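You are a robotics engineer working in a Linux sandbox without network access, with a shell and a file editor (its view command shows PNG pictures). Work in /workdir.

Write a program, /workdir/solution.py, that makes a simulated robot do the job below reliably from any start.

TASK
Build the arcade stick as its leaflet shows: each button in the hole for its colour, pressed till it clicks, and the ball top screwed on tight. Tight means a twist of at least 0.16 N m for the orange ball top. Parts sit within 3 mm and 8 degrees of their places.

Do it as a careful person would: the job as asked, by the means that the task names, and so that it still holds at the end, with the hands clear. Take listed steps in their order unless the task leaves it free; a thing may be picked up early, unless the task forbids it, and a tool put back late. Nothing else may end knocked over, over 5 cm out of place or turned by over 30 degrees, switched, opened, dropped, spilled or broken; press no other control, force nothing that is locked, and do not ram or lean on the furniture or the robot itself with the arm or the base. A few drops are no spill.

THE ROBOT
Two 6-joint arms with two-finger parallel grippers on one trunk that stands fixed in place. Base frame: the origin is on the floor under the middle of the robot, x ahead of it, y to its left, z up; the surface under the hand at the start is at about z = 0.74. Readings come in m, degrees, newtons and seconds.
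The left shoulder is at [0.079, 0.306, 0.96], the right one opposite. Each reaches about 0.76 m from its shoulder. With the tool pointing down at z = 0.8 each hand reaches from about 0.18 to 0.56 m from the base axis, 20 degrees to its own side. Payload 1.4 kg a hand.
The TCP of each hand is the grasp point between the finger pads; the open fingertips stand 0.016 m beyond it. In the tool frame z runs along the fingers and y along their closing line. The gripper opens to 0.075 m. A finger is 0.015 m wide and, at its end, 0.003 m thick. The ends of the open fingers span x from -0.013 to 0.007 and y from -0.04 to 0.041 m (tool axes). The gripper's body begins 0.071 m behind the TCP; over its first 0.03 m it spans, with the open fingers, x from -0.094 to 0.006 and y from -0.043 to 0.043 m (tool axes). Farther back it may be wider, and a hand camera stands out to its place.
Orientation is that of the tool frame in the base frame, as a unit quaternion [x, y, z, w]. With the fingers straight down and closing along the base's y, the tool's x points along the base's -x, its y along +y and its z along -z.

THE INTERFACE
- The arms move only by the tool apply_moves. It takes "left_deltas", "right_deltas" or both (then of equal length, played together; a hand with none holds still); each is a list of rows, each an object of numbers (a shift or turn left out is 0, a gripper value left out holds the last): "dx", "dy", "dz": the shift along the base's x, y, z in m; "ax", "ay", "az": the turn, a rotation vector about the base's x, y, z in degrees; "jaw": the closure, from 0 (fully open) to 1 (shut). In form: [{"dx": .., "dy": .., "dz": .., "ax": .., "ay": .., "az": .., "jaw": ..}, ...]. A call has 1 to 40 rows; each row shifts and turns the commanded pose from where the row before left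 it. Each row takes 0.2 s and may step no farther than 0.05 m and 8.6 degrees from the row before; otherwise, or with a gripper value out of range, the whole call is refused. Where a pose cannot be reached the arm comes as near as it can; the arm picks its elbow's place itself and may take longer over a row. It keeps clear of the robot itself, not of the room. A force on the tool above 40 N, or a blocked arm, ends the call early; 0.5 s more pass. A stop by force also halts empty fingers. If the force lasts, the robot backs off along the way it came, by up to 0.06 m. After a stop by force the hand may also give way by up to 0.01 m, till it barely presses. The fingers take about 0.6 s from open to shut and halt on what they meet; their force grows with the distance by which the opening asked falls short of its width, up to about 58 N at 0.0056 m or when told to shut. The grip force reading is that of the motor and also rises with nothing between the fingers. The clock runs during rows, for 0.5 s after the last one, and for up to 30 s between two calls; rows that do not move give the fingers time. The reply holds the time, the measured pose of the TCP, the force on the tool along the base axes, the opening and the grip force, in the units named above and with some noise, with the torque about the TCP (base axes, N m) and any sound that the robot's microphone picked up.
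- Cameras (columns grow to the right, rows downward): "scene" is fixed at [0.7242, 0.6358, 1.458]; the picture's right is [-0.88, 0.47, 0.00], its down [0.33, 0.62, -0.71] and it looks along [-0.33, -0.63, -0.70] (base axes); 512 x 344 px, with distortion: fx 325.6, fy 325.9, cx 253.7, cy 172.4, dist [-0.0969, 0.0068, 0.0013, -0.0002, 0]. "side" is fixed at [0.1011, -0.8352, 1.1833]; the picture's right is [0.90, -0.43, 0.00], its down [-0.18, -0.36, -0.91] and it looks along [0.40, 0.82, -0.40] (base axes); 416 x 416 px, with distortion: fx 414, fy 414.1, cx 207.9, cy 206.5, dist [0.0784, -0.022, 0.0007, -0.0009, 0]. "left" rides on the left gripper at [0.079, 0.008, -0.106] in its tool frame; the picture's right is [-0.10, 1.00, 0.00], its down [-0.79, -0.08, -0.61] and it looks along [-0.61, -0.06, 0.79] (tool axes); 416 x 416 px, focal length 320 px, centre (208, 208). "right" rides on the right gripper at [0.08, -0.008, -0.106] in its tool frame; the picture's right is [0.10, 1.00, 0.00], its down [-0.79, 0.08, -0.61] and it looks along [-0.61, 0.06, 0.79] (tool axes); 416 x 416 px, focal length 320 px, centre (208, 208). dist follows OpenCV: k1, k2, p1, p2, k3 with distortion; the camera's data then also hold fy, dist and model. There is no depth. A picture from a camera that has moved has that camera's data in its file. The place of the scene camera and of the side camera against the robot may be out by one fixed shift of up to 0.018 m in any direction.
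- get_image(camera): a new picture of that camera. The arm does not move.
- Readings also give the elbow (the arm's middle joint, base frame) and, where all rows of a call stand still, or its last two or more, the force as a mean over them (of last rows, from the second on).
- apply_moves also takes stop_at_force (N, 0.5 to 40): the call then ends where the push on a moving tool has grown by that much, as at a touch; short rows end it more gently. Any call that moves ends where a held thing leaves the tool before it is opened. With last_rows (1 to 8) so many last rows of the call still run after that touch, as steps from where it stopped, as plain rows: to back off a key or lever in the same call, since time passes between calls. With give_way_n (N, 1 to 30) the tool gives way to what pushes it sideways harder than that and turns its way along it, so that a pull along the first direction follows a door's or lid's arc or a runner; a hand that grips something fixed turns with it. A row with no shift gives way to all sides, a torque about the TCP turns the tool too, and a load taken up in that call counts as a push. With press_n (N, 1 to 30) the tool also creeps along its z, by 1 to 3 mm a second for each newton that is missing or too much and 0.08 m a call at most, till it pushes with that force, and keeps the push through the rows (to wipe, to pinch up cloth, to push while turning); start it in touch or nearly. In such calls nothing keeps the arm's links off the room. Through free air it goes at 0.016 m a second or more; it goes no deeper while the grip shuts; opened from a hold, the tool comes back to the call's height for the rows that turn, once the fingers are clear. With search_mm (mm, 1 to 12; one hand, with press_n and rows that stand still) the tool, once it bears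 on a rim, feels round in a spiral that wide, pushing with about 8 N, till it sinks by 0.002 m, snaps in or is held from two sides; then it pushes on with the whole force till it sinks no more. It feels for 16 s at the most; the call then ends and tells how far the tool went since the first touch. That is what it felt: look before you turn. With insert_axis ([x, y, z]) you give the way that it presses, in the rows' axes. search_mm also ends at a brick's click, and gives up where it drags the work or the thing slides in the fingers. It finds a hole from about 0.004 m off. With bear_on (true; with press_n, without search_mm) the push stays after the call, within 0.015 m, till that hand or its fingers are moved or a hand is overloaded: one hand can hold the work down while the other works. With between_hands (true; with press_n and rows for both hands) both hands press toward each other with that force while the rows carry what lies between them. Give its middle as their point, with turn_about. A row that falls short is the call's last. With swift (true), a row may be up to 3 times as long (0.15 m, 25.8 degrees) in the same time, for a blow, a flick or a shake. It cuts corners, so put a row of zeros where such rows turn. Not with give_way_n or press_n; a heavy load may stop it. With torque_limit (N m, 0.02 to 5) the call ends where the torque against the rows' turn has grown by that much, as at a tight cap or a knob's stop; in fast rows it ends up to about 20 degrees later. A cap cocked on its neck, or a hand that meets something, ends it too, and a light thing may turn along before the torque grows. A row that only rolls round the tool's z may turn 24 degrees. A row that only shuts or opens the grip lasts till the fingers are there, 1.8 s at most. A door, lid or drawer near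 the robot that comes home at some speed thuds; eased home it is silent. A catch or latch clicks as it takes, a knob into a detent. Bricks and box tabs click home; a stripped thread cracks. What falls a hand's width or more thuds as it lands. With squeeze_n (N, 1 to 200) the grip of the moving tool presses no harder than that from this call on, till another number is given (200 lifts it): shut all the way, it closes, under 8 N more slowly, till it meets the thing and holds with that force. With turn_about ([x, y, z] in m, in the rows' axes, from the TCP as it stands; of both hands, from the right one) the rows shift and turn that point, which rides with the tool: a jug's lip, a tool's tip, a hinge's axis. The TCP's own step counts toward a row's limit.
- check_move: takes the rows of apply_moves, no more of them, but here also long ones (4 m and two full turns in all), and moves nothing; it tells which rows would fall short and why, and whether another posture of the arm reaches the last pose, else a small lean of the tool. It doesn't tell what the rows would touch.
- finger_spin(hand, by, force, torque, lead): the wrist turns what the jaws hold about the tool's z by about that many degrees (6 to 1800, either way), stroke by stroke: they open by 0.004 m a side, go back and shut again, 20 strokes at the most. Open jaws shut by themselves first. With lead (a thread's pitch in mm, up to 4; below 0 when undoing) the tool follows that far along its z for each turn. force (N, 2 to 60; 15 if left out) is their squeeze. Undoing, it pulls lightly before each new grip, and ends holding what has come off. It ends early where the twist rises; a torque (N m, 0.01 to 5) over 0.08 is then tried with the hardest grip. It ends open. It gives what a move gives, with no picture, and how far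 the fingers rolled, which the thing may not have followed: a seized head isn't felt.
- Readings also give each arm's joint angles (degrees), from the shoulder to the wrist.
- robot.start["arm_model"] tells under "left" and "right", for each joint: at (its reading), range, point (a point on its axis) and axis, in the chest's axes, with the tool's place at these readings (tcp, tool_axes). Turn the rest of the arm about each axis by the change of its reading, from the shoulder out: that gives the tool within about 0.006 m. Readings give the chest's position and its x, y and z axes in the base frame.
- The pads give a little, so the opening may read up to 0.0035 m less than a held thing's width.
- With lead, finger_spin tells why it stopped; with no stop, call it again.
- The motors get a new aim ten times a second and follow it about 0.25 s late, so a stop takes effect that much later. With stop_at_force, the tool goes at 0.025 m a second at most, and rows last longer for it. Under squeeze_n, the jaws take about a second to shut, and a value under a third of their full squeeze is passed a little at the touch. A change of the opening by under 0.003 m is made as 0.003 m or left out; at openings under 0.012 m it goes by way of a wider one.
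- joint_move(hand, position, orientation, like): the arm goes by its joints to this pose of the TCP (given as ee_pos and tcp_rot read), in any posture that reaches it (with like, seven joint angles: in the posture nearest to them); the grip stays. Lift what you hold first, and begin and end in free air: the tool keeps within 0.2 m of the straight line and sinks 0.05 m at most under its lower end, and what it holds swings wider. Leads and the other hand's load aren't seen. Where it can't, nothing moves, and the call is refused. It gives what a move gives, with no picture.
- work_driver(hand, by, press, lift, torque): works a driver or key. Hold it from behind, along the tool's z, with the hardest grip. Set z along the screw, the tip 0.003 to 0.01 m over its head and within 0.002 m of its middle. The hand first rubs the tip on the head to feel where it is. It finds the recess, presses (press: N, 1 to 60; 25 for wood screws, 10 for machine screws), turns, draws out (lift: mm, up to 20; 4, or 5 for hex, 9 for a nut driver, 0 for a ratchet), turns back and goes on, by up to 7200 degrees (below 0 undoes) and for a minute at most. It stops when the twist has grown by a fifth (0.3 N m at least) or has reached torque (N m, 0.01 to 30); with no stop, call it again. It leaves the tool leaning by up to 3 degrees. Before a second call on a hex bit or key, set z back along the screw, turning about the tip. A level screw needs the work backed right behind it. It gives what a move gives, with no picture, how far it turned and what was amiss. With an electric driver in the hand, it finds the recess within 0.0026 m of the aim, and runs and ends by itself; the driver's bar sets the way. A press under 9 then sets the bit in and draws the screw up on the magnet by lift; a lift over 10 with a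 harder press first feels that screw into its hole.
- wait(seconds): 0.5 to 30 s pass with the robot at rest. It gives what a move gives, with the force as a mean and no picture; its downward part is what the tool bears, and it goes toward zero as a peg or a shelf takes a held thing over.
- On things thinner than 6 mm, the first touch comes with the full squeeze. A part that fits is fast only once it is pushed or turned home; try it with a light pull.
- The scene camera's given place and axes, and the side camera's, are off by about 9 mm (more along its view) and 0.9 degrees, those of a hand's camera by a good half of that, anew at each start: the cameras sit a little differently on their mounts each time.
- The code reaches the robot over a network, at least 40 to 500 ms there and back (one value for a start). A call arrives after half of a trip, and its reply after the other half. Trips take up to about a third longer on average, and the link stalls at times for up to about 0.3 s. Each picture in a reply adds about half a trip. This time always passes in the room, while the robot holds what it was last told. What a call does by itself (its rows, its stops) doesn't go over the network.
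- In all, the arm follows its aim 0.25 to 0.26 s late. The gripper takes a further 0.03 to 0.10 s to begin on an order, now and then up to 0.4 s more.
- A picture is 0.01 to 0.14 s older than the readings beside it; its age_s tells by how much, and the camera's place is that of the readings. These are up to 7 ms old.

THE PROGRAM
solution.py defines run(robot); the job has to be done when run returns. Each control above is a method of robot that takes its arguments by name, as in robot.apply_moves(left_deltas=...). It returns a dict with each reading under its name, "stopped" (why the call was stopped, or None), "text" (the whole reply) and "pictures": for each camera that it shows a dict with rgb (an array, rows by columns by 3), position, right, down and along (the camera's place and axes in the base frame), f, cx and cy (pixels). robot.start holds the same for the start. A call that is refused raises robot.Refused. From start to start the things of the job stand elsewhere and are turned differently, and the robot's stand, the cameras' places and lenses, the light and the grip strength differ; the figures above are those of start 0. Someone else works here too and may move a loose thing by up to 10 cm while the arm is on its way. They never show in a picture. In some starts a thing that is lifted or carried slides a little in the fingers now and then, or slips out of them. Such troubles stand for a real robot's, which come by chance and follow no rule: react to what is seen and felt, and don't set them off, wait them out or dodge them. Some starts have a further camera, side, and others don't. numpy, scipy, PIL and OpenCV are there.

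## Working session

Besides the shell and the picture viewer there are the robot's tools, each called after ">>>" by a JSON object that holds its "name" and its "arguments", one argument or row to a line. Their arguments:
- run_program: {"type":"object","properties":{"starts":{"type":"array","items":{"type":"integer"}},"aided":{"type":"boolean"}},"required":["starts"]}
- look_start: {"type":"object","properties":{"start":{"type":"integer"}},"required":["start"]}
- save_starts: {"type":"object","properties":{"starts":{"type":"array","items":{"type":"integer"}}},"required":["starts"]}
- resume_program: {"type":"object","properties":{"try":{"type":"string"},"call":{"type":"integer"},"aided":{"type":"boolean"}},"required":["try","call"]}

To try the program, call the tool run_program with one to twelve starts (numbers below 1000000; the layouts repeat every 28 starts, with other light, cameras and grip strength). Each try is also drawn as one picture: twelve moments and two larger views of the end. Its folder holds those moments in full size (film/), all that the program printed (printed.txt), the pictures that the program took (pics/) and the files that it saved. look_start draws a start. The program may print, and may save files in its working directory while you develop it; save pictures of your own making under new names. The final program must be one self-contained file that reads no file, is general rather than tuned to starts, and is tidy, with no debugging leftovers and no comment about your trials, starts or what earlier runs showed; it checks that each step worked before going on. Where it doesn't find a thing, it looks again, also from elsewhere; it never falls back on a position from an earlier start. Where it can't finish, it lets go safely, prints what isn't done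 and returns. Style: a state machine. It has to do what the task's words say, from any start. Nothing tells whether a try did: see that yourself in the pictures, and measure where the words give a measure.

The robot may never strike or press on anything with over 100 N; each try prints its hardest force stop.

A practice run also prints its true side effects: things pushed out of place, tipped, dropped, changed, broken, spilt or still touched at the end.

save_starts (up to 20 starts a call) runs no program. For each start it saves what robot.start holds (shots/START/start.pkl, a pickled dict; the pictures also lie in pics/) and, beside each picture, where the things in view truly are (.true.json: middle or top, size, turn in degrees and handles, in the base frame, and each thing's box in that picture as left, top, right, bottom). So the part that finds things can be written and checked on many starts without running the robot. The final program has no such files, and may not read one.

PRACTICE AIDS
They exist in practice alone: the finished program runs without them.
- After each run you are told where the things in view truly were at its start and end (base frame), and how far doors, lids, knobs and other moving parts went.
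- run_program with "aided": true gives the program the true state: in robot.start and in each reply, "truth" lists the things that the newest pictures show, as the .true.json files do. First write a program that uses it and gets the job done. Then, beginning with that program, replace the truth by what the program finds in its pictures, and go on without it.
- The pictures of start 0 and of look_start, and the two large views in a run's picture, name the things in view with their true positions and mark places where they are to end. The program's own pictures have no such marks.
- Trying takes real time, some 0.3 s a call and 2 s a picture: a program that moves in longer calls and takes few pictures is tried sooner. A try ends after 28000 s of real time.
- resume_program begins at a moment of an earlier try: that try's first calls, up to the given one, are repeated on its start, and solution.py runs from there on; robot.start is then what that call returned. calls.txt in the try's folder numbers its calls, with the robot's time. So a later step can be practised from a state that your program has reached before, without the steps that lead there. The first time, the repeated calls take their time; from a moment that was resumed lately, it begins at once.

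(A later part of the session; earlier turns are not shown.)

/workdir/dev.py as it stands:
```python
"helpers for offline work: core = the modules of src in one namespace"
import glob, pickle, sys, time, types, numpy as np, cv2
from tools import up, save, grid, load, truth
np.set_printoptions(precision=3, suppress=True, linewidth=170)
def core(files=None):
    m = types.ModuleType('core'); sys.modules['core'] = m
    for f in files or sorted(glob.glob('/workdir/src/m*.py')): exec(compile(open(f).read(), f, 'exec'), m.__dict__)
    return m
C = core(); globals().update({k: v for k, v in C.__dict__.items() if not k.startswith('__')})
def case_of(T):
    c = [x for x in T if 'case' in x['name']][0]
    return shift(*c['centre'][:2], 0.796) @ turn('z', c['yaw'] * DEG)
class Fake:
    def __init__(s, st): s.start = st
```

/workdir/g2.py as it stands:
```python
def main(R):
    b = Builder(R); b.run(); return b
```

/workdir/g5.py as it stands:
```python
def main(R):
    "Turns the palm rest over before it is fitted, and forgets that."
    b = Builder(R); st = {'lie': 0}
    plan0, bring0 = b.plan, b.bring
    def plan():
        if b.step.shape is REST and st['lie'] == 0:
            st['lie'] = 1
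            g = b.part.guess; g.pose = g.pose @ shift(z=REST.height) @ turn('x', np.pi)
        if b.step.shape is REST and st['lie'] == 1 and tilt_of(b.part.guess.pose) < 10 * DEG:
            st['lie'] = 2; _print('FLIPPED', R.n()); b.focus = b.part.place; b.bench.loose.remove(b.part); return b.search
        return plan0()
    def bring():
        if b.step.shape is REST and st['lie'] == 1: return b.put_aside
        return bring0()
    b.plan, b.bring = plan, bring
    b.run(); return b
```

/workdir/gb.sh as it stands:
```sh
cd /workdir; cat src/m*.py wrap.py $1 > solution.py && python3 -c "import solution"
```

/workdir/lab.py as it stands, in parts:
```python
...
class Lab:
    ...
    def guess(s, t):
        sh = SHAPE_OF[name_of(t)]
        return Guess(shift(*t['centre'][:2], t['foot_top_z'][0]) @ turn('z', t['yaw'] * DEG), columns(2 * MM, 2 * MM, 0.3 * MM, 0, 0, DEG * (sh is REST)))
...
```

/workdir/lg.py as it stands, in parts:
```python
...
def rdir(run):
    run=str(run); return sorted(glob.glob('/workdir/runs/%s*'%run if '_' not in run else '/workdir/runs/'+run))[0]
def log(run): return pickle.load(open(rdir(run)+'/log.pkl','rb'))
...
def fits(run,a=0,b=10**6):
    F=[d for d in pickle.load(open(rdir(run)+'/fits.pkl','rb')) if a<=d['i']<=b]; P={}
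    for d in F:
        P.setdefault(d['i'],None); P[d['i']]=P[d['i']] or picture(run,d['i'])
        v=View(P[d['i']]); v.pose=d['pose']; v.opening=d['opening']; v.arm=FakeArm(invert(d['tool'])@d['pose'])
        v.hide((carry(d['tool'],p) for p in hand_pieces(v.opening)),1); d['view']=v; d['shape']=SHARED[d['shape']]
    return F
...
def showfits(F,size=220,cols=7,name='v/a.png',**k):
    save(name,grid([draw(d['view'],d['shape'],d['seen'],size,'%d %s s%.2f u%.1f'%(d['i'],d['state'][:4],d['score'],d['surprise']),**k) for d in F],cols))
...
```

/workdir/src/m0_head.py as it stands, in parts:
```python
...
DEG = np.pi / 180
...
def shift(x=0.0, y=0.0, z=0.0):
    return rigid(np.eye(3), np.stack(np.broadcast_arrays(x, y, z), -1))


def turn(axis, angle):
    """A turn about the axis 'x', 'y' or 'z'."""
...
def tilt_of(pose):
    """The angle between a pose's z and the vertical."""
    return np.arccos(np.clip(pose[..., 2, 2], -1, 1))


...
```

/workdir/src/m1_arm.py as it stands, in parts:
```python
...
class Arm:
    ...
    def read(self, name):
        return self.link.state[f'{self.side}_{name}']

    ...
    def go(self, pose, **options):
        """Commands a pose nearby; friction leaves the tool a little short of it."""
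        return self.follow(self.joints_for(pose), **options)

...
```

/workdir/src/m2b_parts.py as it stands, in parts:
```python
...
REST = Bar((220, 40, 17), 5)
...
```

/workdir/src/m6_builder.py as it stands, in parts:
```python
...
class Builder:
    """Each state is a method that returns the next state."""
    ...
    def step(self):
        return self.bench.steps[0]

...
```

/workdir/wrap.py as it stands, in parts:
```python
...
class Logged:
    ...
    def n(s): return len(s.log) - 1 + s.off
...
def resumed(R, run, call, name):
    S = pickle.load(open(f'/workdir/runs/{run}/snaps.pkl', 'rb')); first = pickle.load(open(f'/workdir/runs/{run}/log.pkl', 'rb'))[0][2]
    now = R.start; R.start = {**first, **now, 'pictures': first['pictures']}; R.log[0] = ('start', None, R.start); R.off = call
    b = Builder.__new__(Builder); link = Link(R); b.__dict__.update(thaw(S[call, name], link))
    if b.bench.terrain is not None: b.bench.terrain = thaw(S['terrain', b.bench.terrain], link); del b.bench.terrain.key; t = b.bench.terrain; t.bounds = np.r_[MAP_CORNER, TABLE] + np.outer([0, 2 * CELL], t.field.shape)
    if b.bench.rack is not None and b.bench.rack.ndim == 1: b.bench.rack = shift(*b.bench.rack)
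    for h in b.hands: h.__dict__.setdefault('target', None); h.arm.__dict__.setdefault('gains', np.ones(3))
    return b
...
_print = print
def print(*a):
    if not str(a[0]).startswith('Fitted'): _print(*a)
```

>>> {"name": "run_program", "arguments": {
  "starts": [257,258,259,260,261,262,263,264],
  "aided": true
}}

```text
start 257: the program crashed; ended at 229 s after 96 calls; force stops 0; side effects: none; picture: runs/055_start257/film.png
truly, at the start (base frame, m): grey arcade stick case middle [0.465, -0.13, 0.789], turned -90.0 degrees; black shaft cover middle [0.417, 0.072, 0.755], turned 178.0 degrees; white dust washer middle [0.567, 0.138, 0.755], turned -95.0 degrees; wooden palm rest middle [0.593, 0.346, 0.748], turned -98.0 degrees; red arcade button middle [0.43, -0.358, 0.756], turned 122.0 degrees; yellow arcade button middle [0.633, -0.161, 0.756], turned 18.0 degrees; green arcade button middle [0.632, -0.223, 0.756], turned -170.0 degrees; blue arcade button middle [0.291, -0.268, 0.756], turned -74.0 degrees; green arcade button middle [0.264, -0.09, 0.756], turned -45.0 degrees; blue arcade button middle [0.522, -0.388, 0.756], turned 48.0 degrees; red arcade button middle [0.506, -0.499, 0.756], turned -110.0 degrees; yellow arcade button middle [0.376, 0.13, 0.756], turned 86.0 degrees; small white arcade button middle [0.447, -0.413, 0.756], turned 8.0 degrees; small purple arcade button middle [0.623, 0.012, 0.756], turned -25.0 degrees; orange ball top middle [0.247, 0.048, 0.756], turned 55.0 degrees; black pickup middle [0.43, -0.59, 0.757], turned -90.0 degrees
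truly, at the end (base frame, m): grey arcade stick case middle [0.465, -0.13, 0.789], turned -90.0 degrees; black shaft cover middle [0.417, 0.072, 0.755], turned 178.0 degrees; white dust washer middle [0.567, 0.138, 0.755], turned -95.0 degrees; wooden palm rest middle [0.593, 0.346, 0.748], turned -98.0 degrees; red arcade button middle [0.43, -0.358, 0.756], turned 122.0 degrees; yellow arcade button middle [0.633, -0.161, 0.756], turned 18.0 degrees; green arcade button middle [0.632, -0.223, 0.756], turned -170.0 degrees; blue arcade button middle [0.291, -0.268, 0.756], turned -74.0 degrees; green arcade button middle [0.264, -0.09, 0.756], turned -45.0 degrees; blue arcade button middle [0.522, -0.388, 0.756], turned 48.0 degrees; red arcade button middle [0.506, -0.499, 0.756], turned -110.0 degrees; yellow arcade button middle [0.376, 0.13, 0.756], turned 86.0 degrees; small white arcade button middle [0.447, -0.413, 0.756], turned 8.0 degrees; small purple arcade button middle [0.623, 0.012, 0.756], turned -25.0 degrees; orange ball top middle [0.247, 0.048, 0.756], turned 55.0 degrees; lever parts board middle [0.539, 0.141, 0.747], turned -95.0 degrees
Traceback (most recent call last):
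  File "solution.py", line 2893, in run
    b = main(R)
  File "solution.py", line 2927, in main
    b.run(); return b
    ~~~~~^^
  File "solution.py", line 2465, in run
    state = self.attempt(state)
  File "solution.py", line 2469, in attempt
    return state()
  File "solution.py", line 2867, in g
    SNAPS[n0, name] = freeze(d); s.bench.terrain = tr
                      ~~~~~~^^^
  File "solution.py", line 2829, in freeze
    def freeze(o): f = io.BytesIO(); Pk(f).dump(o); return f.getvalue()
                                     ~~~~~~~~~~^^^
AttributeError: Can't get local object 'main.<locals>.plan'

start 258: the program crashed; ended at 216 s after 98 calls; force stops 0; side effects: none; picture: runs/055_start258/film.png
truly, at the start (base frame, m): grey arcade stick case middle [0.454, -0.122, 0.789], turned -91.0 degrees; black shaft cover middle [0.644, 0.017, 0.755], turned 180.0 degrees; white dust washer middle [0.586, 0.187, 0.755], turned -93.0 degrees; wooden palm rest middle [0.304, 0.296, 0.748], turned 19.0 degrees; red arcade button middle [0.249, -0.067, 0.756], turned 76.0 degrees; yellow arcade button middle [0.54, 0.353, 0.756], turned -49.0 degrees; green arcade button middle [0.532, -0.393, 0.756], turned -41.0 degrees; blue arcade button middle [0.416, -0.358, 0.756], turned 90.0 degrees; green arcade button middle [0.341, 0.135, 0.756], turned -162.0 degrees; blue arcade button middle [0.243, -0.403, 0.756], turned 153.0 degrees; red arcade button middle [0.265, -0.312, 0.756], turned 96.0 degrees; yellow arcade button middle [0.354, 0.074, 0.756], turned -28.0 degrees; small white arcade button middle [0.606, -0.259, 0.756], turned 171.0 degrees; small purple arcade button middle [0.44, 0.125, 0.756], turned -180.0 degrees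; orange ball top middle [0.643, 0.242, 0.756], turned 123.0 degrees; black pickup middle [0.43, -0.54, 0.757], turned -90.0 degrees
truly, at the end (base frame, m): grey arcade stick case middle [0.454, -0.122, 0.789], turned -91.0 degrees; black shaft cover middle [0.644, 0.017, 0.755], turned 180.0 degrees; wooden palm rest middle [0.304, 0.296, 0.748], turned 19.0 degrees; red arcade button middle [0.249, -0.067, 0.756], turned 76.0 degrees; green arcade button middle [0.532, -0.393, 0.756], turned -41.0 degrees; blue arcade button middle [0.416, -0.358, 0.756], turned 90.0 degrees; green arcade button middle [0.341, 0.135, 0.756], turned -162.0 degrees; blue arcade button middle [0.243, -0.403, 0.756], turned 153.0 degrees; red arcade button middle [0.265, -0.312, 0.756], turned 96.0 degrees; yellow arcade button middle [0.354, 0.074, 0.756], turned -28.0 degrees; small white arcade button middle [0.606, -0.259, 0.756], turned 171.0 degrees; small purple arcade button middle [0.44, 0.125, 0.756], turned -180.0 degrees; orange ball top middle [0.643, 0.242, 0.756], turned 123.0 degrees; lever parts board middle [0.558, 0.189, 0.747], turned -93.0 degrees; arcade stick leaflet middle [0.805, 0.025, 0.873], turned -84.0 degrees; black pickup middle [0.43, -0.54, 0.757], turned -90.0 degrees
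Traceback (most recent call last):
  File "solution.py", line 2893, in run
    b = main(R)
  File "solution.py", line 2927, in main
    b.run(); return b
    ~~~~~^^
  File "solution.py", line 2465, in run
    state = self.attempt(state)
  File "solution.py", line 2469, in attempt
    return state()
  File "solution.py", line 2867, in g
    SNAPS[n0, name] = freeze(d); s.bench.terrain = tr
                      ~~~~~~^^^
  File "solution.py", line 2829, in freeze
    def freeze(o): f = io.BytesIO(); Pk(f).dump(o); return f.getvalue()
                                     ~~~~~~~~~~^^^
AttributeError: Can't get local object 'main.<locals>.plan'

start 259: the program crashed; ended at 237 s after 97 calls; force stops 0; side effects: none; picture: runs/055_start259/film.png
truly, at the start (base frame, m): grey arcade stick case middle [0.465, -0.03, 0.789], turned -90.0 degrees; black shaft cover middle [0.58, 0.318, 0.747], turned -166.0 degrees; white dust washer middle [0.616, 0.241, 0.755], turned -81.0 degrees; wooden palm rest middle [0.282, 0.257, 0.748], turned -86.0 degrees; red arcade button middle [0.307, -0.122, 0.756], turned 150.0 degrees; yellow arcade button middle [0.295, 0.08, 0.756], turned -13.0 degrees; green arcade button middle [0.572, -0.258, 0.756], turned -62.0 degrees; blue arcade button middle [0.361, -0.346, 0.756], turned -136.0 degrees; green arcade button middle [0.505, 0.358, 0.756], turned -104.0 degrees; blue arcade button middle [0.632, -0.165, 0.756], turned 131.0 degrees; red arcade button middle [0.48, -0.36, 0.756], turned 30.0 degrees; yellow arcade button middle [0.427, 0.403, 0.756], turned -173.0 degrees; small white arcade button middle [0.394, -0.26, 0.756], turned 23.0 degrees; small purple arcade button middle [0.637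, -0.092, 0.756], turned -64.0 degrees; orange ball top middle [0.61, -0.009, 0.756], turned -3.0 degrees; black pickup middle [0.43, -0.49, 0.757], turned -90.0 degrees
truly, at the end (base frame, m): grey arcade stick case middle [0.465, -0.03, 0.789], turned -90.0 degrees; black shaft cover middle [0.58, 0.318, 0.747], turned -166.0 degrees; white dust washer middle [0.616, 0.241, 0.755], turned -81.0 degrees; wooden palm rest middle [0.282, 0.257, 0.748], turned -86.0 degrees; red arcade button middle [0.307, -0.122, 0.756], turned 150.0 degrees; yellow arcade button middle [0.295, 0.08, 0.756], turned -13.0 degrees; green arcade button middle [0.572, -0.258, 0.756], turned -62.0 degrees; blue arcade button middle [0.361, -0.346, 0.756], turned -136.0 degrees; green arcade button middle [0.505, 0.358, 0.756], turned -104.0 degrees; blue arcade button middle [0.632, -0.165, 0.756], turned 131.0 degrees; red arcade button middle [0.48, -0.36, 0.756], turned 30.0 degrees; yellow arcade button middle [0.427, 0.403, 0.756], turned -173.0 degrees; small white arcade button middle [0.394, -0.26, 0.756], turned 23.0 degrees; small purple arcade button middle [0.637, -0.092, 0.756], turned -64.0 degrees; orange ball top middle [0.61, -0.009, 0.756], turned -3.0 degrees; black pickup middle [0.43, -0.49, 0.757], turned -90.0 degrees
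Traceback (most recent call last):
  File "solution.py", line 2893, in run
    b = main(R)
  File "solution.py", line 2927, in main
    b.run(); return b
    ~~~~~^^
  File "solution.py", line 2465, in run
    state = self.attempt(state)
  File "solution.py", line 2469, in attempt
    return state()
  File "solution.py", line 2867, in g
    SNAPS[n0, name] = freeze(d); s.bench.terrain = tr
                      ~~~~~~^^^
  File "solution.py", line 2829, in freeze
    def freeze(o): f = io.BytesIO(); Pk(f).dump(o); return f.getvalue()
                                     ~~~~~~~~~~^^^
AttributeError: Can't get local object 'main.<locals>.plan'

start 260: the program crashed; ended at 199 s after 97 calls; force stops 0; side effects: none; picture: runs/055_start260/film.png
truly, at the start (base frame, m): grey arcade stick case middle [0.465, -0.08, 0.789], turned -90.0 degrees; black shaft cover middle [0.65, 0.166, 0.755], turned -39.0 degrees; white dust washer middle [0.583, 0.175, 0.755], turned -90.0 degrees; wooden palm rest middle [0.551, 0.367, 0.748], turned 103.0 degrees; red arcade button middle [0.356, -0.381, 0.756], turned 122.0 degrees; yellow arcade button middle [0.248, -0.046, 0.756], turned -74.0 degrees; green arcade button middle [0.431, -0.368, 0.756], turned 29.0 degrees; blue arcade button middle [0.566, -0.296, 0.756], turned 177.0 degrees; green arcade button middle [0.433, 0.115, 0.756], turned -35.0 degrees; blue arcade button middle [0.298, -0.29, 0.756], turned 154.0 degrees; red arcade button middle [0.362, -0.285, 0.756], turned 75.0 degrees; yellow arcade button middle [0.219, 0.034, 0.756], turned -51.0 degrees; small white arcade button middle [0.629, -0.234, 0.756], turned -142.0 degrees; small purple arcade button middle [0.406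, 0.261, 0.756], turned 116.0 degrees; orange ball top middle [0.634, -0.153, 0.756], turned -95.0 degrees; black pickup middle [0.43, -0.54, 0.757], turned -90.0 degrees
truly, at the end (base frame, m): grey arcade stick case middle [0.465, -0.08, 0.789], turned -90.0 degrees; black shaft cover middle [0.65, 0.166, 0.755], turned -39.0 degrees; white dust washer middle [0.583, 0.175, 0.755], turned -90.0 degrees; wooden palm rest middle [0.551, 0.367, 0.748], turned 103.0 degrees; red arcade button middle [0.356, -0.381, 0.756], turned 122.0 degrees; yellow arcade button middle [0.248, -0.046, 0.756], turned -74.0 degrees; green arcade button middle [0.431, -0.368, 0.756], turned 29.0 degrees; blue arcade button middle [0.566, -0.296, 0.756], turned 177.0 degrees; green arcade button middle [0.433, 0.115, 0.756], turned -35.0 degrees; blue arcade button middle [0.298, -0.29, 0.756], turned 154.0 degrees; red arcade button middle [0.362, -0.285, 0.756], turned 75.0 degrees; yellow arcade button middle [0.219, 0.034, 0.756], turned -51.0 degrees; small white arcade button middle [0.629, -0.234, 0.756], turned -142.0 degrees; small purple arcade button middle [0.406, 0.261, 0.756], turned 116.0 degrees; orange ball top middle [0.634, -0.153, 0.756], turned -95.0 degrees; lever parts board middle [0.555, 0.175, 0.747], turned -90.0 degrees
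Traceback (most recent call last):
  File "solution.py", line 2893, in run
    b = main(R)
  File "solution.py", line 2927, in main
    b.run(); return b
    ~~~~~^^
  File "solution.py", line 2465, in run
    state = self.attempt(state)
  File "solution.py", line 2469, in attempt
    return state()
  File "solution.py", line 2867, in g
    SNAPS[n0, name] = freeze(d); s.bench.terrain = tr
                      ~~~~~~^^^
  File "solution.py", line 2829, in freeze
    def freeze(o): f = io.BytesIO(); Pk(f).dump(o); return f.getvalue()
                                     ~~~~~~~~~~^^^
AttributeError: Can't get local object 'main.<locals>.plan'

start 261: the program crashed; ended at 240 s after 97 calls; force stops 0; side effects: none; picture: runs/055_start261/film.png
truly, at the start (base frame, m): grey arcade stick case middle [0.515, -0.08, 0.789], turned -90.0 degrees; black shaft cover middle [0.493, 0.109, 0.755], turned 47.0 degrees; white dust washer middle [0.638, 0.173, 0.755], turned -104.0 degrees; wooden palm rest middle [0.57, 0.356, 0.748], turned 170.0 degrees; red arcade button middle [0.303, -0.357, 0.756], turned -168.0 degrees; yellow arcade button middle [0.363, 0.137, 0.756], turned 125.0 degrees; green arcade button middle [0.772, -0.265, 0.756], turned -127.0 degrees; blue arcade button middle [0.687, -0.208, 0.756], turned 122.0 degrees; green arcade button middle [0.462, 0.164, 0.756], turned 80.0 degrees; blue arcade button middle [0.369, -0.09, 0.756], turned -107.0 degrees; red arcade button middle [0.538, -0.268, 0.756], turned -83.0 degrees; yellow arcade button middle [0.367, 0.01, 0.756], turned -99.0 degrees; small white arcade button middle [0.565, -0.355, 0.756], turned 153.0 degrees; small purple arcade button middle [0.313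, -0.117, 0.756], turned 176.0 degrees; orange ball top middle [0.667, -0.013, 0.756], turned -91.0 degrees
truly, at the end (base frame, m): grey arcade stick case middle [0.515, -0.08, 0.789], turned -90.0 degrees; black shaft cover middle [0.493, 0.109, 0.755], turned 47.0 degrees; white dust washer middle [0.638, 0.173, 0.755], turned -104.0 degrees; wooden palm rest middle [0.57, 0.356, 0.748], turned 170.0 degrees; red arcade button middle [0.303, -0.357, 0.756], turned -168.0 degrees; yellow arcade button middle [0.363, 0.137, 0.756], turned 125.0 degrees; green arcade button middle [0.772, -0.265, 0.756], turned -127.0 degrees; blue arcade button middle [0.687, -0.208, 0.756], turned 122.0 degrees; green arcade button middle [0.462, 0.164, 0.756], turned 80.0 degrees; blue arcade button middle [0.369, -0.09, 0.756], turned -107.0 degrees; red arcade button middle [0.538, -0.268, 0.756], turned -83.0 degrees; yellow arcade button middle [0.367, 0.01, 0.756], turned -99.0 degrees; small white arcade button middle [0.565, -0.355, 0.756], turned 153.0 degrees; small purple arcade button middle [0.313, -0.117, 0.756], turned 176.0 degrees; orange ball top middle [0.667, -0.013, 0.756], turned -91.0 degrees; lever parts board middle [0.611, 0.18, 0.747], turned -104.0 degrees
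Traceback (most recent call last):
  File "solution.py", line 2893, in run
    b = main(R)
  File "solution.py", line 2927, in main
    b.run(); return b
    ~~~~~^^
  File "solution.py", line 2465, in run
    state = self.attempt(state)
  File "solution.py", line 2469, in attempt
    return state()
  File "solution.py", line 2867, in g
    SNAPS[n0, name] = freeze(d); s.bench.terrain = tr
                      ~~~~~~^^^
  File "solution.py", line 2829, in freeze
    def freeze(o): f = io.BytesIO(); Pk(f).dump(o); return f.getvalue()
                                     ~~~~~~~~~~^^^
AttributeError: Can't get local object 'main.<locals>.plan'

start 262: the program crashed; ended at 232 s after 95 calls; force stops 0; side effects: none; picture: runs/055_start262/film.png
truly, at the start (base frame, m): grey arcade stick case middle [0.37, -0.136, 0.789], turned 3.0 degrees; black shaft cover middle [0.562, 0.023, 0.755], turned -62.0 degrees; white dust washer middle [0.537, 0.179, 0.755], turned -93.0 degrees; wooden palm rest middle [0.59, 0.338, 0.748], turned 177.0 degrees; red arcade button middle [0.57, -0.329, 0.756], turned -150.0 degrees; yellow arcade button middle [0.568, -0.041, 0.756], turned 61.0 degrees; green arcade button middle [0.494, -0.29, 0.756], turned 86.0 degrees; blue arcade button middle [0.399, -0.358, 0.756], turned 62.0 degrees; green arcade button middle [0.381, 0.21, 0.756], turned 18.0 degrees; blue arcade button middle [0.367, -0.44, 0.756], turned -42.0 degrees; red arcade button middle [0.619, -0.161, 0.756], turned 104.0 degrees; yellow arcade button middle [0.636, -0.051, 0.756], turned 51.0 degrees; small white arcade button middle [0.344, -0.306, 0.756], turned 105.0 degrees; small purple arcade button middle [0.498, 0.036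, 0.756], turned 150.0 degrees; orange ball top middle [0.409, 0.014, 0.756], turned -179.0 degrees; lever parts board middle [0.509, 0.181, 0.747], turned -93.0 degrees
truly, at the end (base frame, m): grey arcade stick case middle [0.37, -0.136, 0.789], turned 3.0 degrees; black shaft cover middle [0.562, 0.023, 0.755], turned -62.0 degrees; white dust washer middle [0.537, 0.179, 0.755], turned -93.0 degrees; wooden palm rest middle [0.59, 0.338, 0.748], turned 177.0 degrees; red arcade button middle [0.57, -0.329, 0.756], turned -150.0 degrees; yellow arcade button middle [0.568, -0.041, 0.756], turned 61.0 degrees; green arcade button middle [0.494, -0.29, 0.756], turned 86.0 degrees; blue arcade button middle [0.399, -0.358, 0.756], turned 62.0 degrees; green arcade button middle [0.381, 0.21, 0.756], turned 18.0 degrees; blue arcade button middle [0.367, -0.44, 0.756], turned -42.0 degrees; red arcade button middle [0.619, -0.161, 0.756], turned 104.0 degrees; yellow arcade button middle [0.636, -0.051, 0.756], turned 51.0 degrees; small white arcade button middle [0.344, -0.306, 0.756], turned 105.0 degrees; small purple arcade button middle [0.498, 0.036, 0.756], turned 150.0 degrees; orange ball top middle [0.409, 0.014, 0.756], turned -179.0 degrees; lever parts board middle [0.509, 0.181, 0.747], turned -93.0 degrees
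Traceback (most recent call last):
  File "solution.py", line 2893, in run
    b = main(R)
  File "solution.py", line 2927, in main
    b.run(); return b
    ~~~~~^^
  File "solution.py", line 2465, in run
    state = self.attempt(state)
  File "solution.py", line 2469, in attempt
    return state()
  File "solution.py", line 2867, in g
    SNAPS[n0, name] = freeze(d); s.bench.terrain = tr
                      ~~~~~~^^^
  File "solution.py", line 2829, in freeze
    def freeze(o): f = io.BytesIO(); Pk(f).dump(o); return f.getvalue()
                                     ~~~~~~~~~~^^^
AttributeError: Can't get local object 'main.<locals>.plan'

start 263: the program crashed; ended at 233 s after 98 calls; force stops 0; side effects: none; picture: runs/055_start263/film.png
truly, at the start (base frame, m): grey arcade stick case middle [0.482, -0.118, 0.789], turned -175.0 degrees; black shaft cover middle [0.397, 0.103, 0.755], turned -126.0 degrees; white dust washer middle [0.599, 0.181, 0.755], turned -81.0 degrees; wooden palm rest middle [0.355, 0.339, 0.748], turned -176.0 degrees; red arcade button middle [0.479, -0.337, 0.756], turned 56.0 degrees; yellow arcade button middle [0.446, 0.053, 0.756], turned -165.0 degrees; green arcade button middle [0.504, -0.27, 0.756], turned 43.0 degrees; blue arcade button middle [0.313, -0.309, 0.756], turned -179.0 degrees; green arcade button middle [0.552, 0.042, 0.756], turned 83.0 degrees; blue arcade button middle [0.383, -0.303, 0.756], turned -16.0 degrees; red arcade button middle [0.619, -0.308, 0.756], turned -18.0 degrees; yellow arcade button middle [0.393, 0.174, 0.756], turned -47.0 degrees; small white arcade button middle [0.284, -0.391, 0.756], turned -167.0 degrees; small purple arcade button middle [0.297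, 0.074, 0.756], turned -111.0 degrees; orange ball top middle [0.359, 0.056, 0.756], turned 106.0 degrees; black pickup middle [0.43, -0.54, 0.757], turned -90.0 degrees
truly, at the end (base frame, m): grey arcade stick case middle [0.482, -0.118, 0.789], turned -175.0 degrees; black shaft cover middle [0.397, 0.103, 0.755], turned -126.0 degrees; white dust washer middle [0.599, 0.181, 0.755], turned -81.0 degrees; wooden palm rest middle [0.355, 0.339, 0.748], turned -176.0 degrees; red arcade button middle [0.479, -0.337, 0.756], turned 56.0 degrees; yellow arcade button middle [0.446, 0.053, 0.756], turned -165.0 degrees; green arcade button middle [0.504, -0.27, 0.756], turned 43.0 degrees; blue arcade button middle [0.313, -0.309, 0.756], turned -179.0 degrees; green arcade button middle [0.552, 0.042, 0.756], turned 83.0 degrees; blue arcade button middle [0.383, -0.303, 0.756], turned -16.0 degrees; red arcade button middle [0.619, -0.308, 0.756], turned -18.0 degrees; yellow arcade button middle [0.393, 0.174, 0.756], turned -47.0 degrees; small white arcade button middle [0.284, -0.391, 0.756], turned -167.0 degrees; small purple arcade button middle [0.297, 0.074, 0.756], turned -111.0 degrees; orange ball top middle [0.359, 0.056, 0.756], turned 106.0 degrees; lever parts board middle [0.572, 0.177, 0.747], turned -81.0 degrees
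Traceback (most recent call last):
  File "solution.py", line 2893, in run
    b = main(R)
  File "solution.py", line 2927, in main
    b.run(); return b
    ~~~~~^^
  File "solution.py", line 2465, in run
    state = self.attempt(state)
  File "solution.py", line 2469, in attempt
    return state()
  File "solution.py", line 2867, in g
    SNAPS[n0, name] = freeze(d); s.bench.terrain = tr
                      ~~~~~~^^^
  File "solution.py", line 2829, in freeze
    def freeze(o): f = io.BytesIO(); Pk(f).dump(o); return f.getvalue()
                                     ~~~~~~~~~~^^^
AttributeError: Can't get local object 'main.<locals>.plan'

start 264: the program crashed; ended at 253 s after 94 calls; force stops 0; side effects: none; picture: runs/055_start264/film.png
truly, at the start (base frame, m): grey arcade stick case middle [0.38, 0.005, 0.789], turned -89.0 degrees; black shaft cover middle [0.511, 0.149, 0.755], turned 116.0 degrees; white dust washer middle [0.544, 0.244, 0.755], turned -96.0 degrees; wooden palm rest middle [0.459, 0.375, 0.748], turned 0.0 degrees; red arcade button middle [0.638, 0.029, 0.756], turned 99.0 degrees; yellow arcade button middle [0.302, 0.218, 0.756], turned -150.0 degrees; green arcade button middle [0.516, -0.292, 0.756], turned 139.0 degrees; blue arcade button middle [0.352, -0.215, 0.756], turned -92.0 degrees; green arcade button middle [0.302, 0.284, 0.756], turned 102.0 degrees; blue arcade button middle [0.428, -0.24, 0.756], turned -106.0 degrees; red arcade button middle [0.534, -0.057, 0.756], turned 48.0 degrees; yellow arcade button middle [0.566, 0.099, 0.756], turned -30.0 degrees; small white arcade button middle [0.647, -0.087, 0.756], turned 28.0 degrees; small purple arcade button middle [0.496, 0.469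, 0.756], turned 129.0 degrees; orange ball top middle [0.64, 0.088, 0.756], turned 19.0 degrees; lever parts board middle [0.516, 0.247, 0.747], turned -96.0 degrees
truly, at the end (base frame, m): grey arcade stick case middle [0.38, 0.005, 0.789], turned -89.0 degrees; black shaft cover middle [0.511, 0.149, 0.755], turned 116.0 degrees; white dust washer middle [0.544, 0.244, 0.755], turned -96.0 degrees; wooden palm rest middle [0.459, 0.375, 0.748], turned 0.0 degrees; red arcade button middle [0.638, 0.029, 0.756], turned 99.0 degrees; yellow arcade button middle [0.302, 0.218, 0.756], turned -150.0 degrees; green arcade button middle [0.516, -0.292, 0.756], turned 139.0 degrees; blue arcade button middle [0.352, -0.215, 0.756], turned -92.0 degrees; green arcade button middle [0.302, 0.284, 0.756], turned 102.0 degrees; blue arcade button middle [0.428, -0.24, 0.756], turned -106.0 degrees; red arcade button middle [0.534, -0.057, 0.756], turned 48.0 degrees; yellow arcade button middle [0.566, 0.099, 0.756], turned -30.0 degrees; small white arcade button middle [0.647, -0.087, 0.756], turned 28.0 degrees; small purple arcade button middle [0.496, 0.469, 0.756], turned 129.0 degrees; orange ball top middle [0.64, 0.088, 0.756], turned 19.0 degrees; lever parts board middle [0.516, 0.247, 0.747], turned -96.0 degrees
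Traceback (most recent call last):
  File "solution.py", line 2893, in run
    b = main(R)
  File "solution.py", line 2927, in main
    b.run(); return b
    ~~~~~^^
  File "solution.py", line 2465, in run
    state = self.attempt(state)
  File "solution.py", line 2469, in attempt
    return state()
  File "solution.py", line 2867, in g
    SNAPS[n0, name] = freeze(d); s.bench.terrain = tr
                      ~~~~~~^^^
  File "solution.py", line 2829, in freeze
    def freeze(o): f = io.BytesIO(); Pk(f).dump(o); return f.getvalue()
                                     ~~~~~~~~~~^^^
AttributeError: Can't get local object 'main.<locals>.plan'
```

```bash
cd /workdir && rm -rf runs/055_* && cat > flip.py <<'E'
FL = {'lie': 0}
plan0, bring0 = Builder.plan, Builder.bring
def plan1(b):
    if b.step.shape is REST and FL['lie'] == 0:
        FL['lie'] = 1
        g = b.part.guess; g.pose = g.pose @ shift(z=REST.height) @ turn('x', np.pi)
    if b.step.shape is REST and FL['lie'] == 1 and tilt_of(b.part.guess.pose) < 10 * DEG:
        FL['lie'] = 2; _print('FLIPPED', ROBOT.n()); b.focus = b.part.place; b.bench.loose.remove(b.part); return b.search
    return plan0(b)
def bring1(b):
    if b.step.shape is REST and FL['lie'] == 1: return b.put_aside
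    return bring0(b)
Builder.plan, Builder.bring = plan1, bring1
E
cat flip.py g2.py > g5.py
cat flip.py > e15.py; cat >> e15.py <<'E'
def main(R):
    b = resumed(R, '052_start253', 509, 'choose'); go(b, b.choose); return b
E
sh gb.sh e15.py
```

```text
(no output)
```

>>> {"name": "resume_program", "arguments": {
  "try": "052_start253",
  "call": 509,
  "aided": true
}}

```text
start 253: the program ran to its end; ended at 1743 s after 151 calls; force stops 0; side effects: none; picture: runs/056_start253/film.png
truly, at the start (base frame, m): grey arcade stick case middle [0.45, -0.03, 0.789], turned -4.0 degrees; black shaft cover middle [0.453, 0.129, 0.755], turned -38.0 degrees; white dust washer middle [0.639, 0.304, 0.755], turned -85.0 degrees; wooden palm rest middle [0.576, 0.457, 0.748], turned -25.0 degrees; red arcade button middle [0.743, -0.131, 0.756], turned 16.0 degrees; yellow arcade button middle [0.292, 0.315, 0.756], turned -137.0 degrees; green arcade button middle [0.699, -0.284, 0.756], turned 48.0 degrees; blue arcade button middle [0.632, -0.176, 0.756], turned -20.0 degrees; green arcade button middle [0.487, 0.254, 0.756], turned -144.0 degrees; blue arcade button middle [0.214, -0.074, 0.756], turned 49.0 degrees; red arcade button middle [0.438, -0.211, 0.756], turned 159.0 degrees; yellow arcade button middle [0.314, 0.138, 0.756], turned -124.0 degrees; small white arcade button middle [0.546, -0.236, 0.756], turned 80.0 degrees; small purple arcade button middle [0.383, 0.118, 0.756], turned 53.0 degrees; orange ball top middle [0.531, 0.155, 0.756], turned -87.0 degrees; black pickup middle [0.48, -0.44, 0.757], turned -90.0 degrees
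truly, at the end (base frame, m): grey arcade stick case middle [0.45, -0.03, 0.789], turned -4.0 degrees; black shaft cover middle [0.355, -0.009, 0.811], turned -64.0 degrees; white dust washer middle [0.356, -0.009, 0.797], turned -138.0 degrees; wooden palm rest middle [0.509, -0.108, 0.811], turned -3.0 degrees; red arcade button middle [0.526, -0.043, 0.791], turned 36.0 degrees; yellow arcade button middle [0.566, -0.054, 0.791], turned -117.0 degrees; green arcade button middle [0.443, -0.05, 0.791], turned 80.0 degrees; blue arcade button middle [0.569, -0.012, 0.791], turned -18.0 degrees; green arcade button middle [0.529, -0.001, 0.791], turned -171.0 degrees; blue arcade button middle [0.485, -0.04, 0.791], turned -168.0 degrees; red arcade button middle [0.446, -0.008, 0.791], turned -100.0 degrees; yellow arcade button middle [0.488, 0.002, 0.791], turned -128.0 degrees; small white arcade button middle [0.33, 0.055, 0.791], turned 52.0 degrees; small purple arcade button middle [0.395, 0.051, 0.791], turned -31.0 degrees; orange ball top middle [0.356, -0.009, 0.845], turned -117.0 degrees; silver pickup middle [0.48, -0.515, 0.757], turned -90.0 degrees
Setback: the left arm finds no free way.
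FLIPPED 566
Setback: the left arm stopped in row 12 (left hand): the held thing left the tool; the commanded pose is now the measured one.
Setback: the left arm finds no free way.
The arcade stick is built.
calls 658 clock 1743 real 209 MB [156] setbacks {13: 3} off: ['palm rest 65/3']; worst of the rest 1.5 []
```

```bash
cd /workdir && grep -v colour runs/056_start253/trace.txt | cut -c1-170; python3 - <<'E'
from lg import *
L=log('056_start253'); last=None
for i,(n,k,r) in enumerate(L):
    for t in r.get('truth') or []:
        if 'rest' in t['name']:
            cur=(np.round(t['centre'],3).tolist(),t['yaw'],t['tilt'])
            if cur!=last: print(i+509,cur)
            last=cur
E
```

```text
509-509 choose 0s  === palm rest 
509-516 study 6s 0.75/0.7 0.75/1.3 
516-516 plan 10s  left cost 29.5 lean 40 spot
516-531 pick 11s 0.65/1.6 0.60/2.1 0.63/3.9 0.59/1.4 0.59/0.7 0.58/1.0 
531-537 hand_over 6s 0.70/1.6 0.70/1.1 0.70/1.1 
537-537 choose 0s  === palm rest 
537-537 plan 10s  left cost 13.6 lean 55 direct
537-537 pick 0s  SETBACK the left arm finds no free way
537-540 recover 2s  
540-546 reassess 10s  
546-546 choose 0s  === palm rest 
546-546 plan 10s  left cost 14.5 lean 55 direct
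546-557 pick 10s 0.76/2.2 0.72/1.1 0.65/0.8 
557-564 put_aside 9s 0.76/2.0 0.72/1.7 0.78/2.9 
564-566 reassess 2s  
566-566 choose 0s  === palm rest 
566-575 search 9s 0.88/2.3 0.91/3.2 0.77/0.9 
575-575 choose 0s  === palm rest 
575-579 study 3s 0.82/2.3 0.54/2.6 
579-579 plan 10s  left cost 28.0 lean 30 spot
579-589 pick 8s 0.66/0.8 0.66/1.3 0.54/1.2 
589-590 hand_over 1s  SETBACK the left arm stopped in row 12 (left hand): the held thing left the tool; the commanded pose is now the measured one
590-593 recover 1s  
593-596 reassess 1s  
596-605 search 9s 0.27/1.3 -0.05/1.0 0.80/1.9 0.90/1.8 0.63/2.3 
605-605 choose 0s  === palm rest 
605-609 study 3s 0.83/1.4 0.67/1.6 
609-609 plan 10s  left cost 28.7 lean 50 spot
609-618 pick 6s 0.79/2.5 0.74/1.0 0.75/1.0 
618-625 hand_over 9s 0.70/0.7 0.71/0.6 0.71/0.6 
625-625 choose 0s  === palm rest 
625-625 plan 10s  left cost 12.9 lean 60 direct
625-625 pick 0s  SETBACK the left arm finds no free way
625-628 recover 2s  
628-630 reassess 2s  
630-630 choose 0s  === palm rest 
630-630 plan 10s  left cost 14.0 lean 60 direct
630-642 pick 12s 0.83/0.6 0.77/0.5 0.77/0.8 
642-652 bring 15s 0.33/2.5 0.35/1.2 0.36/0.7 
652-653 inspect 1s 0.58/2.4 0.59/1.7 
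653-658 finish 4s  
509 ([0.576, 0.457, 0.748], -25.0, 0)
530 ([0.577, 0.458, 0.749], -25.0, 0)
531 ([0.559, 0.462, 0.787], -25.0, 1)
532 ([0.433, 0.311, 0.899], 68.0, 89)
534 ([0.436, 0.309, 0.851], 61.0, 90)
535 ([0.436, 0.309, 0.85], 58.0, 90)
536 ([0.436, 0.31, 0.85], -88.0, 90)
556 ([0.436, 0.31, 0.85], 159.0, 90)
557 ([0.435, 0.31, 0.892], -159.0, 90)
558 ([0.335, 0.209, 0.802], -20.0, 179)
559 ([0.333, 0.21, 0.793], -20.0, 179)
561 ([0.353, 0.203, 0.748], -20.0, 180)
562 ([0.353, 0.203, 0.749], -20.0, 180)
563 ([0.353, 0.203, 0.748], -20.0, 180)
588 ([0.353, 0.203, 0.749], -20.0, 180)
589 ([0.366, 0.198, 0.789], -20.0, 180)
590 ([0.388, 0.19, 0.748], -19.0, 180)
618 ([0.363, 0.198, 0.789], -19.0, 179)
619 ([0.397, 0.231, 0.875], -33.0, 117)
620 ([0.429, 0.225, 0.896], -67.0, 91)
621 ([0.429, 0.225, 0.896], -74.0, 91)
622 ([0.431, 0.224, 0.85], 19.0, 90)
623 ([0.431, 0.224, 0.85], 21.0, 90)
624 ([0.431, 0.224, 0.85], -131.0, 90)
634 ([0.431, 0.224, 0.85], -90.0, 90)
635 ([0.431, 0.224, 0.85], 90.0, 90)
641 ([0.432, 0.224, 0.85], -178.0, 90)
642 ([0.43, 0.225, 0.851], 179.0, 90)
643 ([0.476, -0.081, 0.871], -4.0, 0)
644 ([0.496, -0.107, 0.833], -4.0, 1)
645 ([0.503, -0.111, 0.827], -4.0, 1)
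647 ([0.505, -0.105, 0.811], -4.0, 1)
648 ([0.508, -0.108, 0.811], -4.0, 2)
650 ([0.509, -0.108, 0.811], -3.0, 2)
651 ([0.509, -0.108, 0.811], -3.0, 3)
```

```bash
cd /workdir && python3 - <<'E'
from lg import *
import lg
run='056_start253'
print(open(rdir(run)+'/calls.txt').read().split('\n')[-30:][:3])
F=fits(run,630,660)
for d in F: print(d['i'],d['state'],'%.2f %.1f'%(d['score'],d['surprise']),(d['seen'][:3,3]*1e3).round(1),(d['seen'][:3,0]).round(2))
showfits(F[-14:],size=260,cols=7)
E
python3 lg.py calls 056_start253 640 653 509; grep -n "def hanging_guess" -A14 src/m4b_find.py; grep -n "def fit_part" -B45 -A30 src/m2b_parts.py
```

```text
['632 1677.4 s apply_moves', '633 1686.1 s apply_moves', '634 1688.2 s apply_moves']
635 pick 0.83 0.6 [431.3 215.3 849. ] [-0. -0.  1.]
637 pick 0.77 0.5 [431.2 215.1 849.2] [-0. -0.  1.]
639 pick 0.77 0.8 [431.1 215.5 849.1] [-0. -0.  1.]
646 bring 0.33 2.5 [ 442.9 -105.2  817.5] [-1.    0.06 -0.03]
646 bring 0.35 1.2 [ 444.6 -105.3  817.3] [-1.    0.06 -0.04]
646 bring 0.36 0.7 [ 444.9 -105.3  816.7] [-1.    0.06 -0.05]
653 inspect 0.58 2.4 [ 442.1 -104.7  799.3] [ 1.   -0.07 -0.  ]
653 inspect 0.59 1.7 [ 443.8 -104.6  800.1] [ 1.   -0.07  0.  ]
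640 l 1 d [0.2 0.1 2.1]  p [428.6 231.2 884.5] F [-0.8, 0.1, 0.7] Tz 0.0 w 51.3
641 l 1 d [0. 0. 0.] jaw 1.00 p [428.7 231.3 884.5] F [0.7, -0.8, 0.3] Tz 0.02 w 39.4
642 l 6 d [ 0.2  0.6 50.6]  p [428.3 232.3 930.2] F [1.8, 0.7, -2.3] Tz 0.0 w 39.8
643 l 40 d [ -44.2 -314.4  -42.3]  p [380.  -80.  887.1] F [-2.3, 1.3, -1.9] Tz 0.01 w 39.4
644 l 4 d [ 20.9 -24.8 -38.9]  p [ 399.7 -105.3  848.9] F [-1.0, 1.5, -0.6] Tz 0.01 w 39.4
645 l 4 d [ 5.8 -3.  -8.6]  p [ 406.3 -109.8  842.1] F [-0.7, -0.6, -0.1] Tz 0.0 w 39.4
646 get_image
647 l 40 d [ -7.6   7.7 -23.3]  p [ 406.9 -105.3  826.3] F [0.3, -0.1, 0.5] Tz 0.02 w 39.4
648 l 4 d [ 0.5 -1.7 -7.7]  p [ 409.7 -108.6  824. ] F [1.2, 0.1, 1.7] Tz 0.01 w 39.4
649 l 2 d [-2.3  1.6 -1.4]  p [ 409.8 -108.5  823.6] F [0.0, 0.5, 1.2] Tz 0.0 w 39.4
650 l 1 d [ 7.7 -5.  11.3]  p [ 410.6 -109.4  823.9] F [-0.5, 0.9, -0.5] Tz 0.0 w 39.4
651 l 1 d [0. 0. 0.] jaw 0.31 p [ 410.  -109.7  824.9] F [1.0, -1.1, -0.3] Tz -0.03 w 51.7
652 l 6 d [ 0.6 -0.3 51.3]  p [ 409.9 -107.9  869.6] F [-0.2, 0.3, -0.3] Tz -0.01 w 51.7
653 get_image
316:def hanging_guess(step, case):
317-    """The ways in which a part may have got stuck on the way to its seat."""
318-    if step.shape in (BIG_BUTTON, SMALL_BUTTON):       # cocked in the hole, it leans on the rim
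319-        pose, pivot = step.seat(case, -5 * MM), 9 * MM
320-        spreads = 1.5 * MM, 1.5 * MM, 4 * MM, 25 * DEG, 25 * DEG, 0
321-    else:
322-        way, tilt = step.rims[0] - step.home - step.leeway / 2, 5 * DEG * (step.shape is not BALL)
323-        pose, pivot = step.seat(case, step.rims[0] - way / 2), step.shape.middle[2]
324-        spreads = 0.8 * MM, 0.8 * MM, way / 3, tilt, tilt, DEG * (step.shape is REST)
325-    return Guess(pose, transfer(pivot * UP, np.zeros(3)) @ columns(*spreads))
326-
327-
328-def fit_at_seat(view, bench, step, leeway):
329-    """By what edge score the view speaks for a part being in its seat, at most leeway short of
330-    home; and if it rather shows the part hanging above that, how."""
210-    windows = np.lib.stride_tricks.sliding_window_view(field, (2 * slide + 1,) * 2, (0, 1))
211-    offsets = np.arange(-slide, slide + 1)
212-    far = 0.008 * (offsets[:, None] ** 2 + offsets ** 2) / max(spread, 1) ** 2
213-    steps = np.random.default_rng(0).normal(size=(draws, doubt.shape[1])) * 1.2
214-    steps[0] = 0
215-    results = []
216-    for step, pose in zip(steps, displaced(guess.pose, steps @ doubt.T)):
217-        pose[:3, 3] = origin + along * ((pose[:3, 3] - origin) @ along)
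218-        points, tangents, weights = shape.edges(carry(invert(pose), view.eye[None])[0])
219-        pixels, normals = normals_of(view, carry(pose, points), tangents @ pose[:3, :3].T)
220-        inside = view.frames(pixels, 0)
221-        if inside.sum() < 8:
222-            continue
223-        u, v = np.rint(pixels[inside]).astype(int).T
224-        pattern = doubled(normals[inside]) * weights[inside, None] / (weights[inside].sum() + 3)
225-        score = np.einsum('nkij,nk->ij', windows[v, u], pattern.astype(np.float32))
226-        score = score - far - 0.002 * (step ** 2).sum()
227-        row, column = np.unravel_index(score.argmax(), score.shape)
228-        middle = pixels[inside].mean(0)
229-        old, new = view.rays([middle, middle + [column - slide, row - slide]])
230-        reach = length(carry(pose, points[inside]) - view.eye).mean()
231-        results.append((score.max(), shift(*(new - old) * reach) @ pose))
232-    return best_of(results, min(1 + draws // 15, 3))
233-
234-
235-def edge_finder(shape):
236-    def find_edges(view, pose, reach):
237-        points, pixels, normals, _ = seen_edges(view, shape, pose)
238-        if not len(points):
239-            return Edges(points, pixels, normals, 0)
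240-        offsets = np.arange(-reach - 1.5, reach + 1.51, 0.5)
241-        values = profiles(view.rgb, pixels, normals, offsets)
242-        steps = length(values[:, 4:] - values[:, :-4])
243-        offsets = offsets[2:-2]
244-        summit = (steps >= np.roll(steps, 1, 1)) & (steps >= np.roll(steps, -1, 1))
245-        summit[:, [0, -1]] = False
246-        best = (steps * summit * np.exp(-0.7 * (offsets / reach) ** 2)).argmax(1)
247-        _, offset = peaks(steps * (abs(offsets - offsets[best, None]) < 0.6), offsets)
248-        found = pixels + offset[:, None] * normals
249-        field = sample(edge_field(view), found[None], cv2.INTER_LINEAR)[0]
250-        good = summit.any(1) & ((field * doubled(normals)).sum(1) > 0.25)
251-        return Edges(points[good], found[good], normals[good], len(good))
252-    return find_edges
253-
254-
255:def fit_part(view, shape, guess, draws=30, blur=np.zeros((6, 0))):
256-    """The pose of a part that is expected within the guess, with its edge score.
257-
258-    The columns of blur are steps by which the camera's own pose makes the part seem off. Besides,
259-    a part's distance is told by its size, which glare and softness make look a little off.
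260-    """
261-    farther = (guess.pose[:3, 3] - view.eye) * 0.35 * MM / max(shape.width, shape.height)
262-    blur = Guess(guess.pose, np.r_[farther, 0, 0, 0][:, None]).widened(blur).doubt
263-    starts = lock_on_part(view, shape, guess.widened(blur), draws) or [guess.pose]
264-    fits = [fit_model([view], guess, edge_finder(shape), (2.5, 2, 1.5, 1.5), start, blur)
265-            for start in starts]
266-    for fit in fits:
267-        fit.score = edge_score(view, shape, fit.seen)
268-    return max(fits, key=lambda fit: fit.merit)
```

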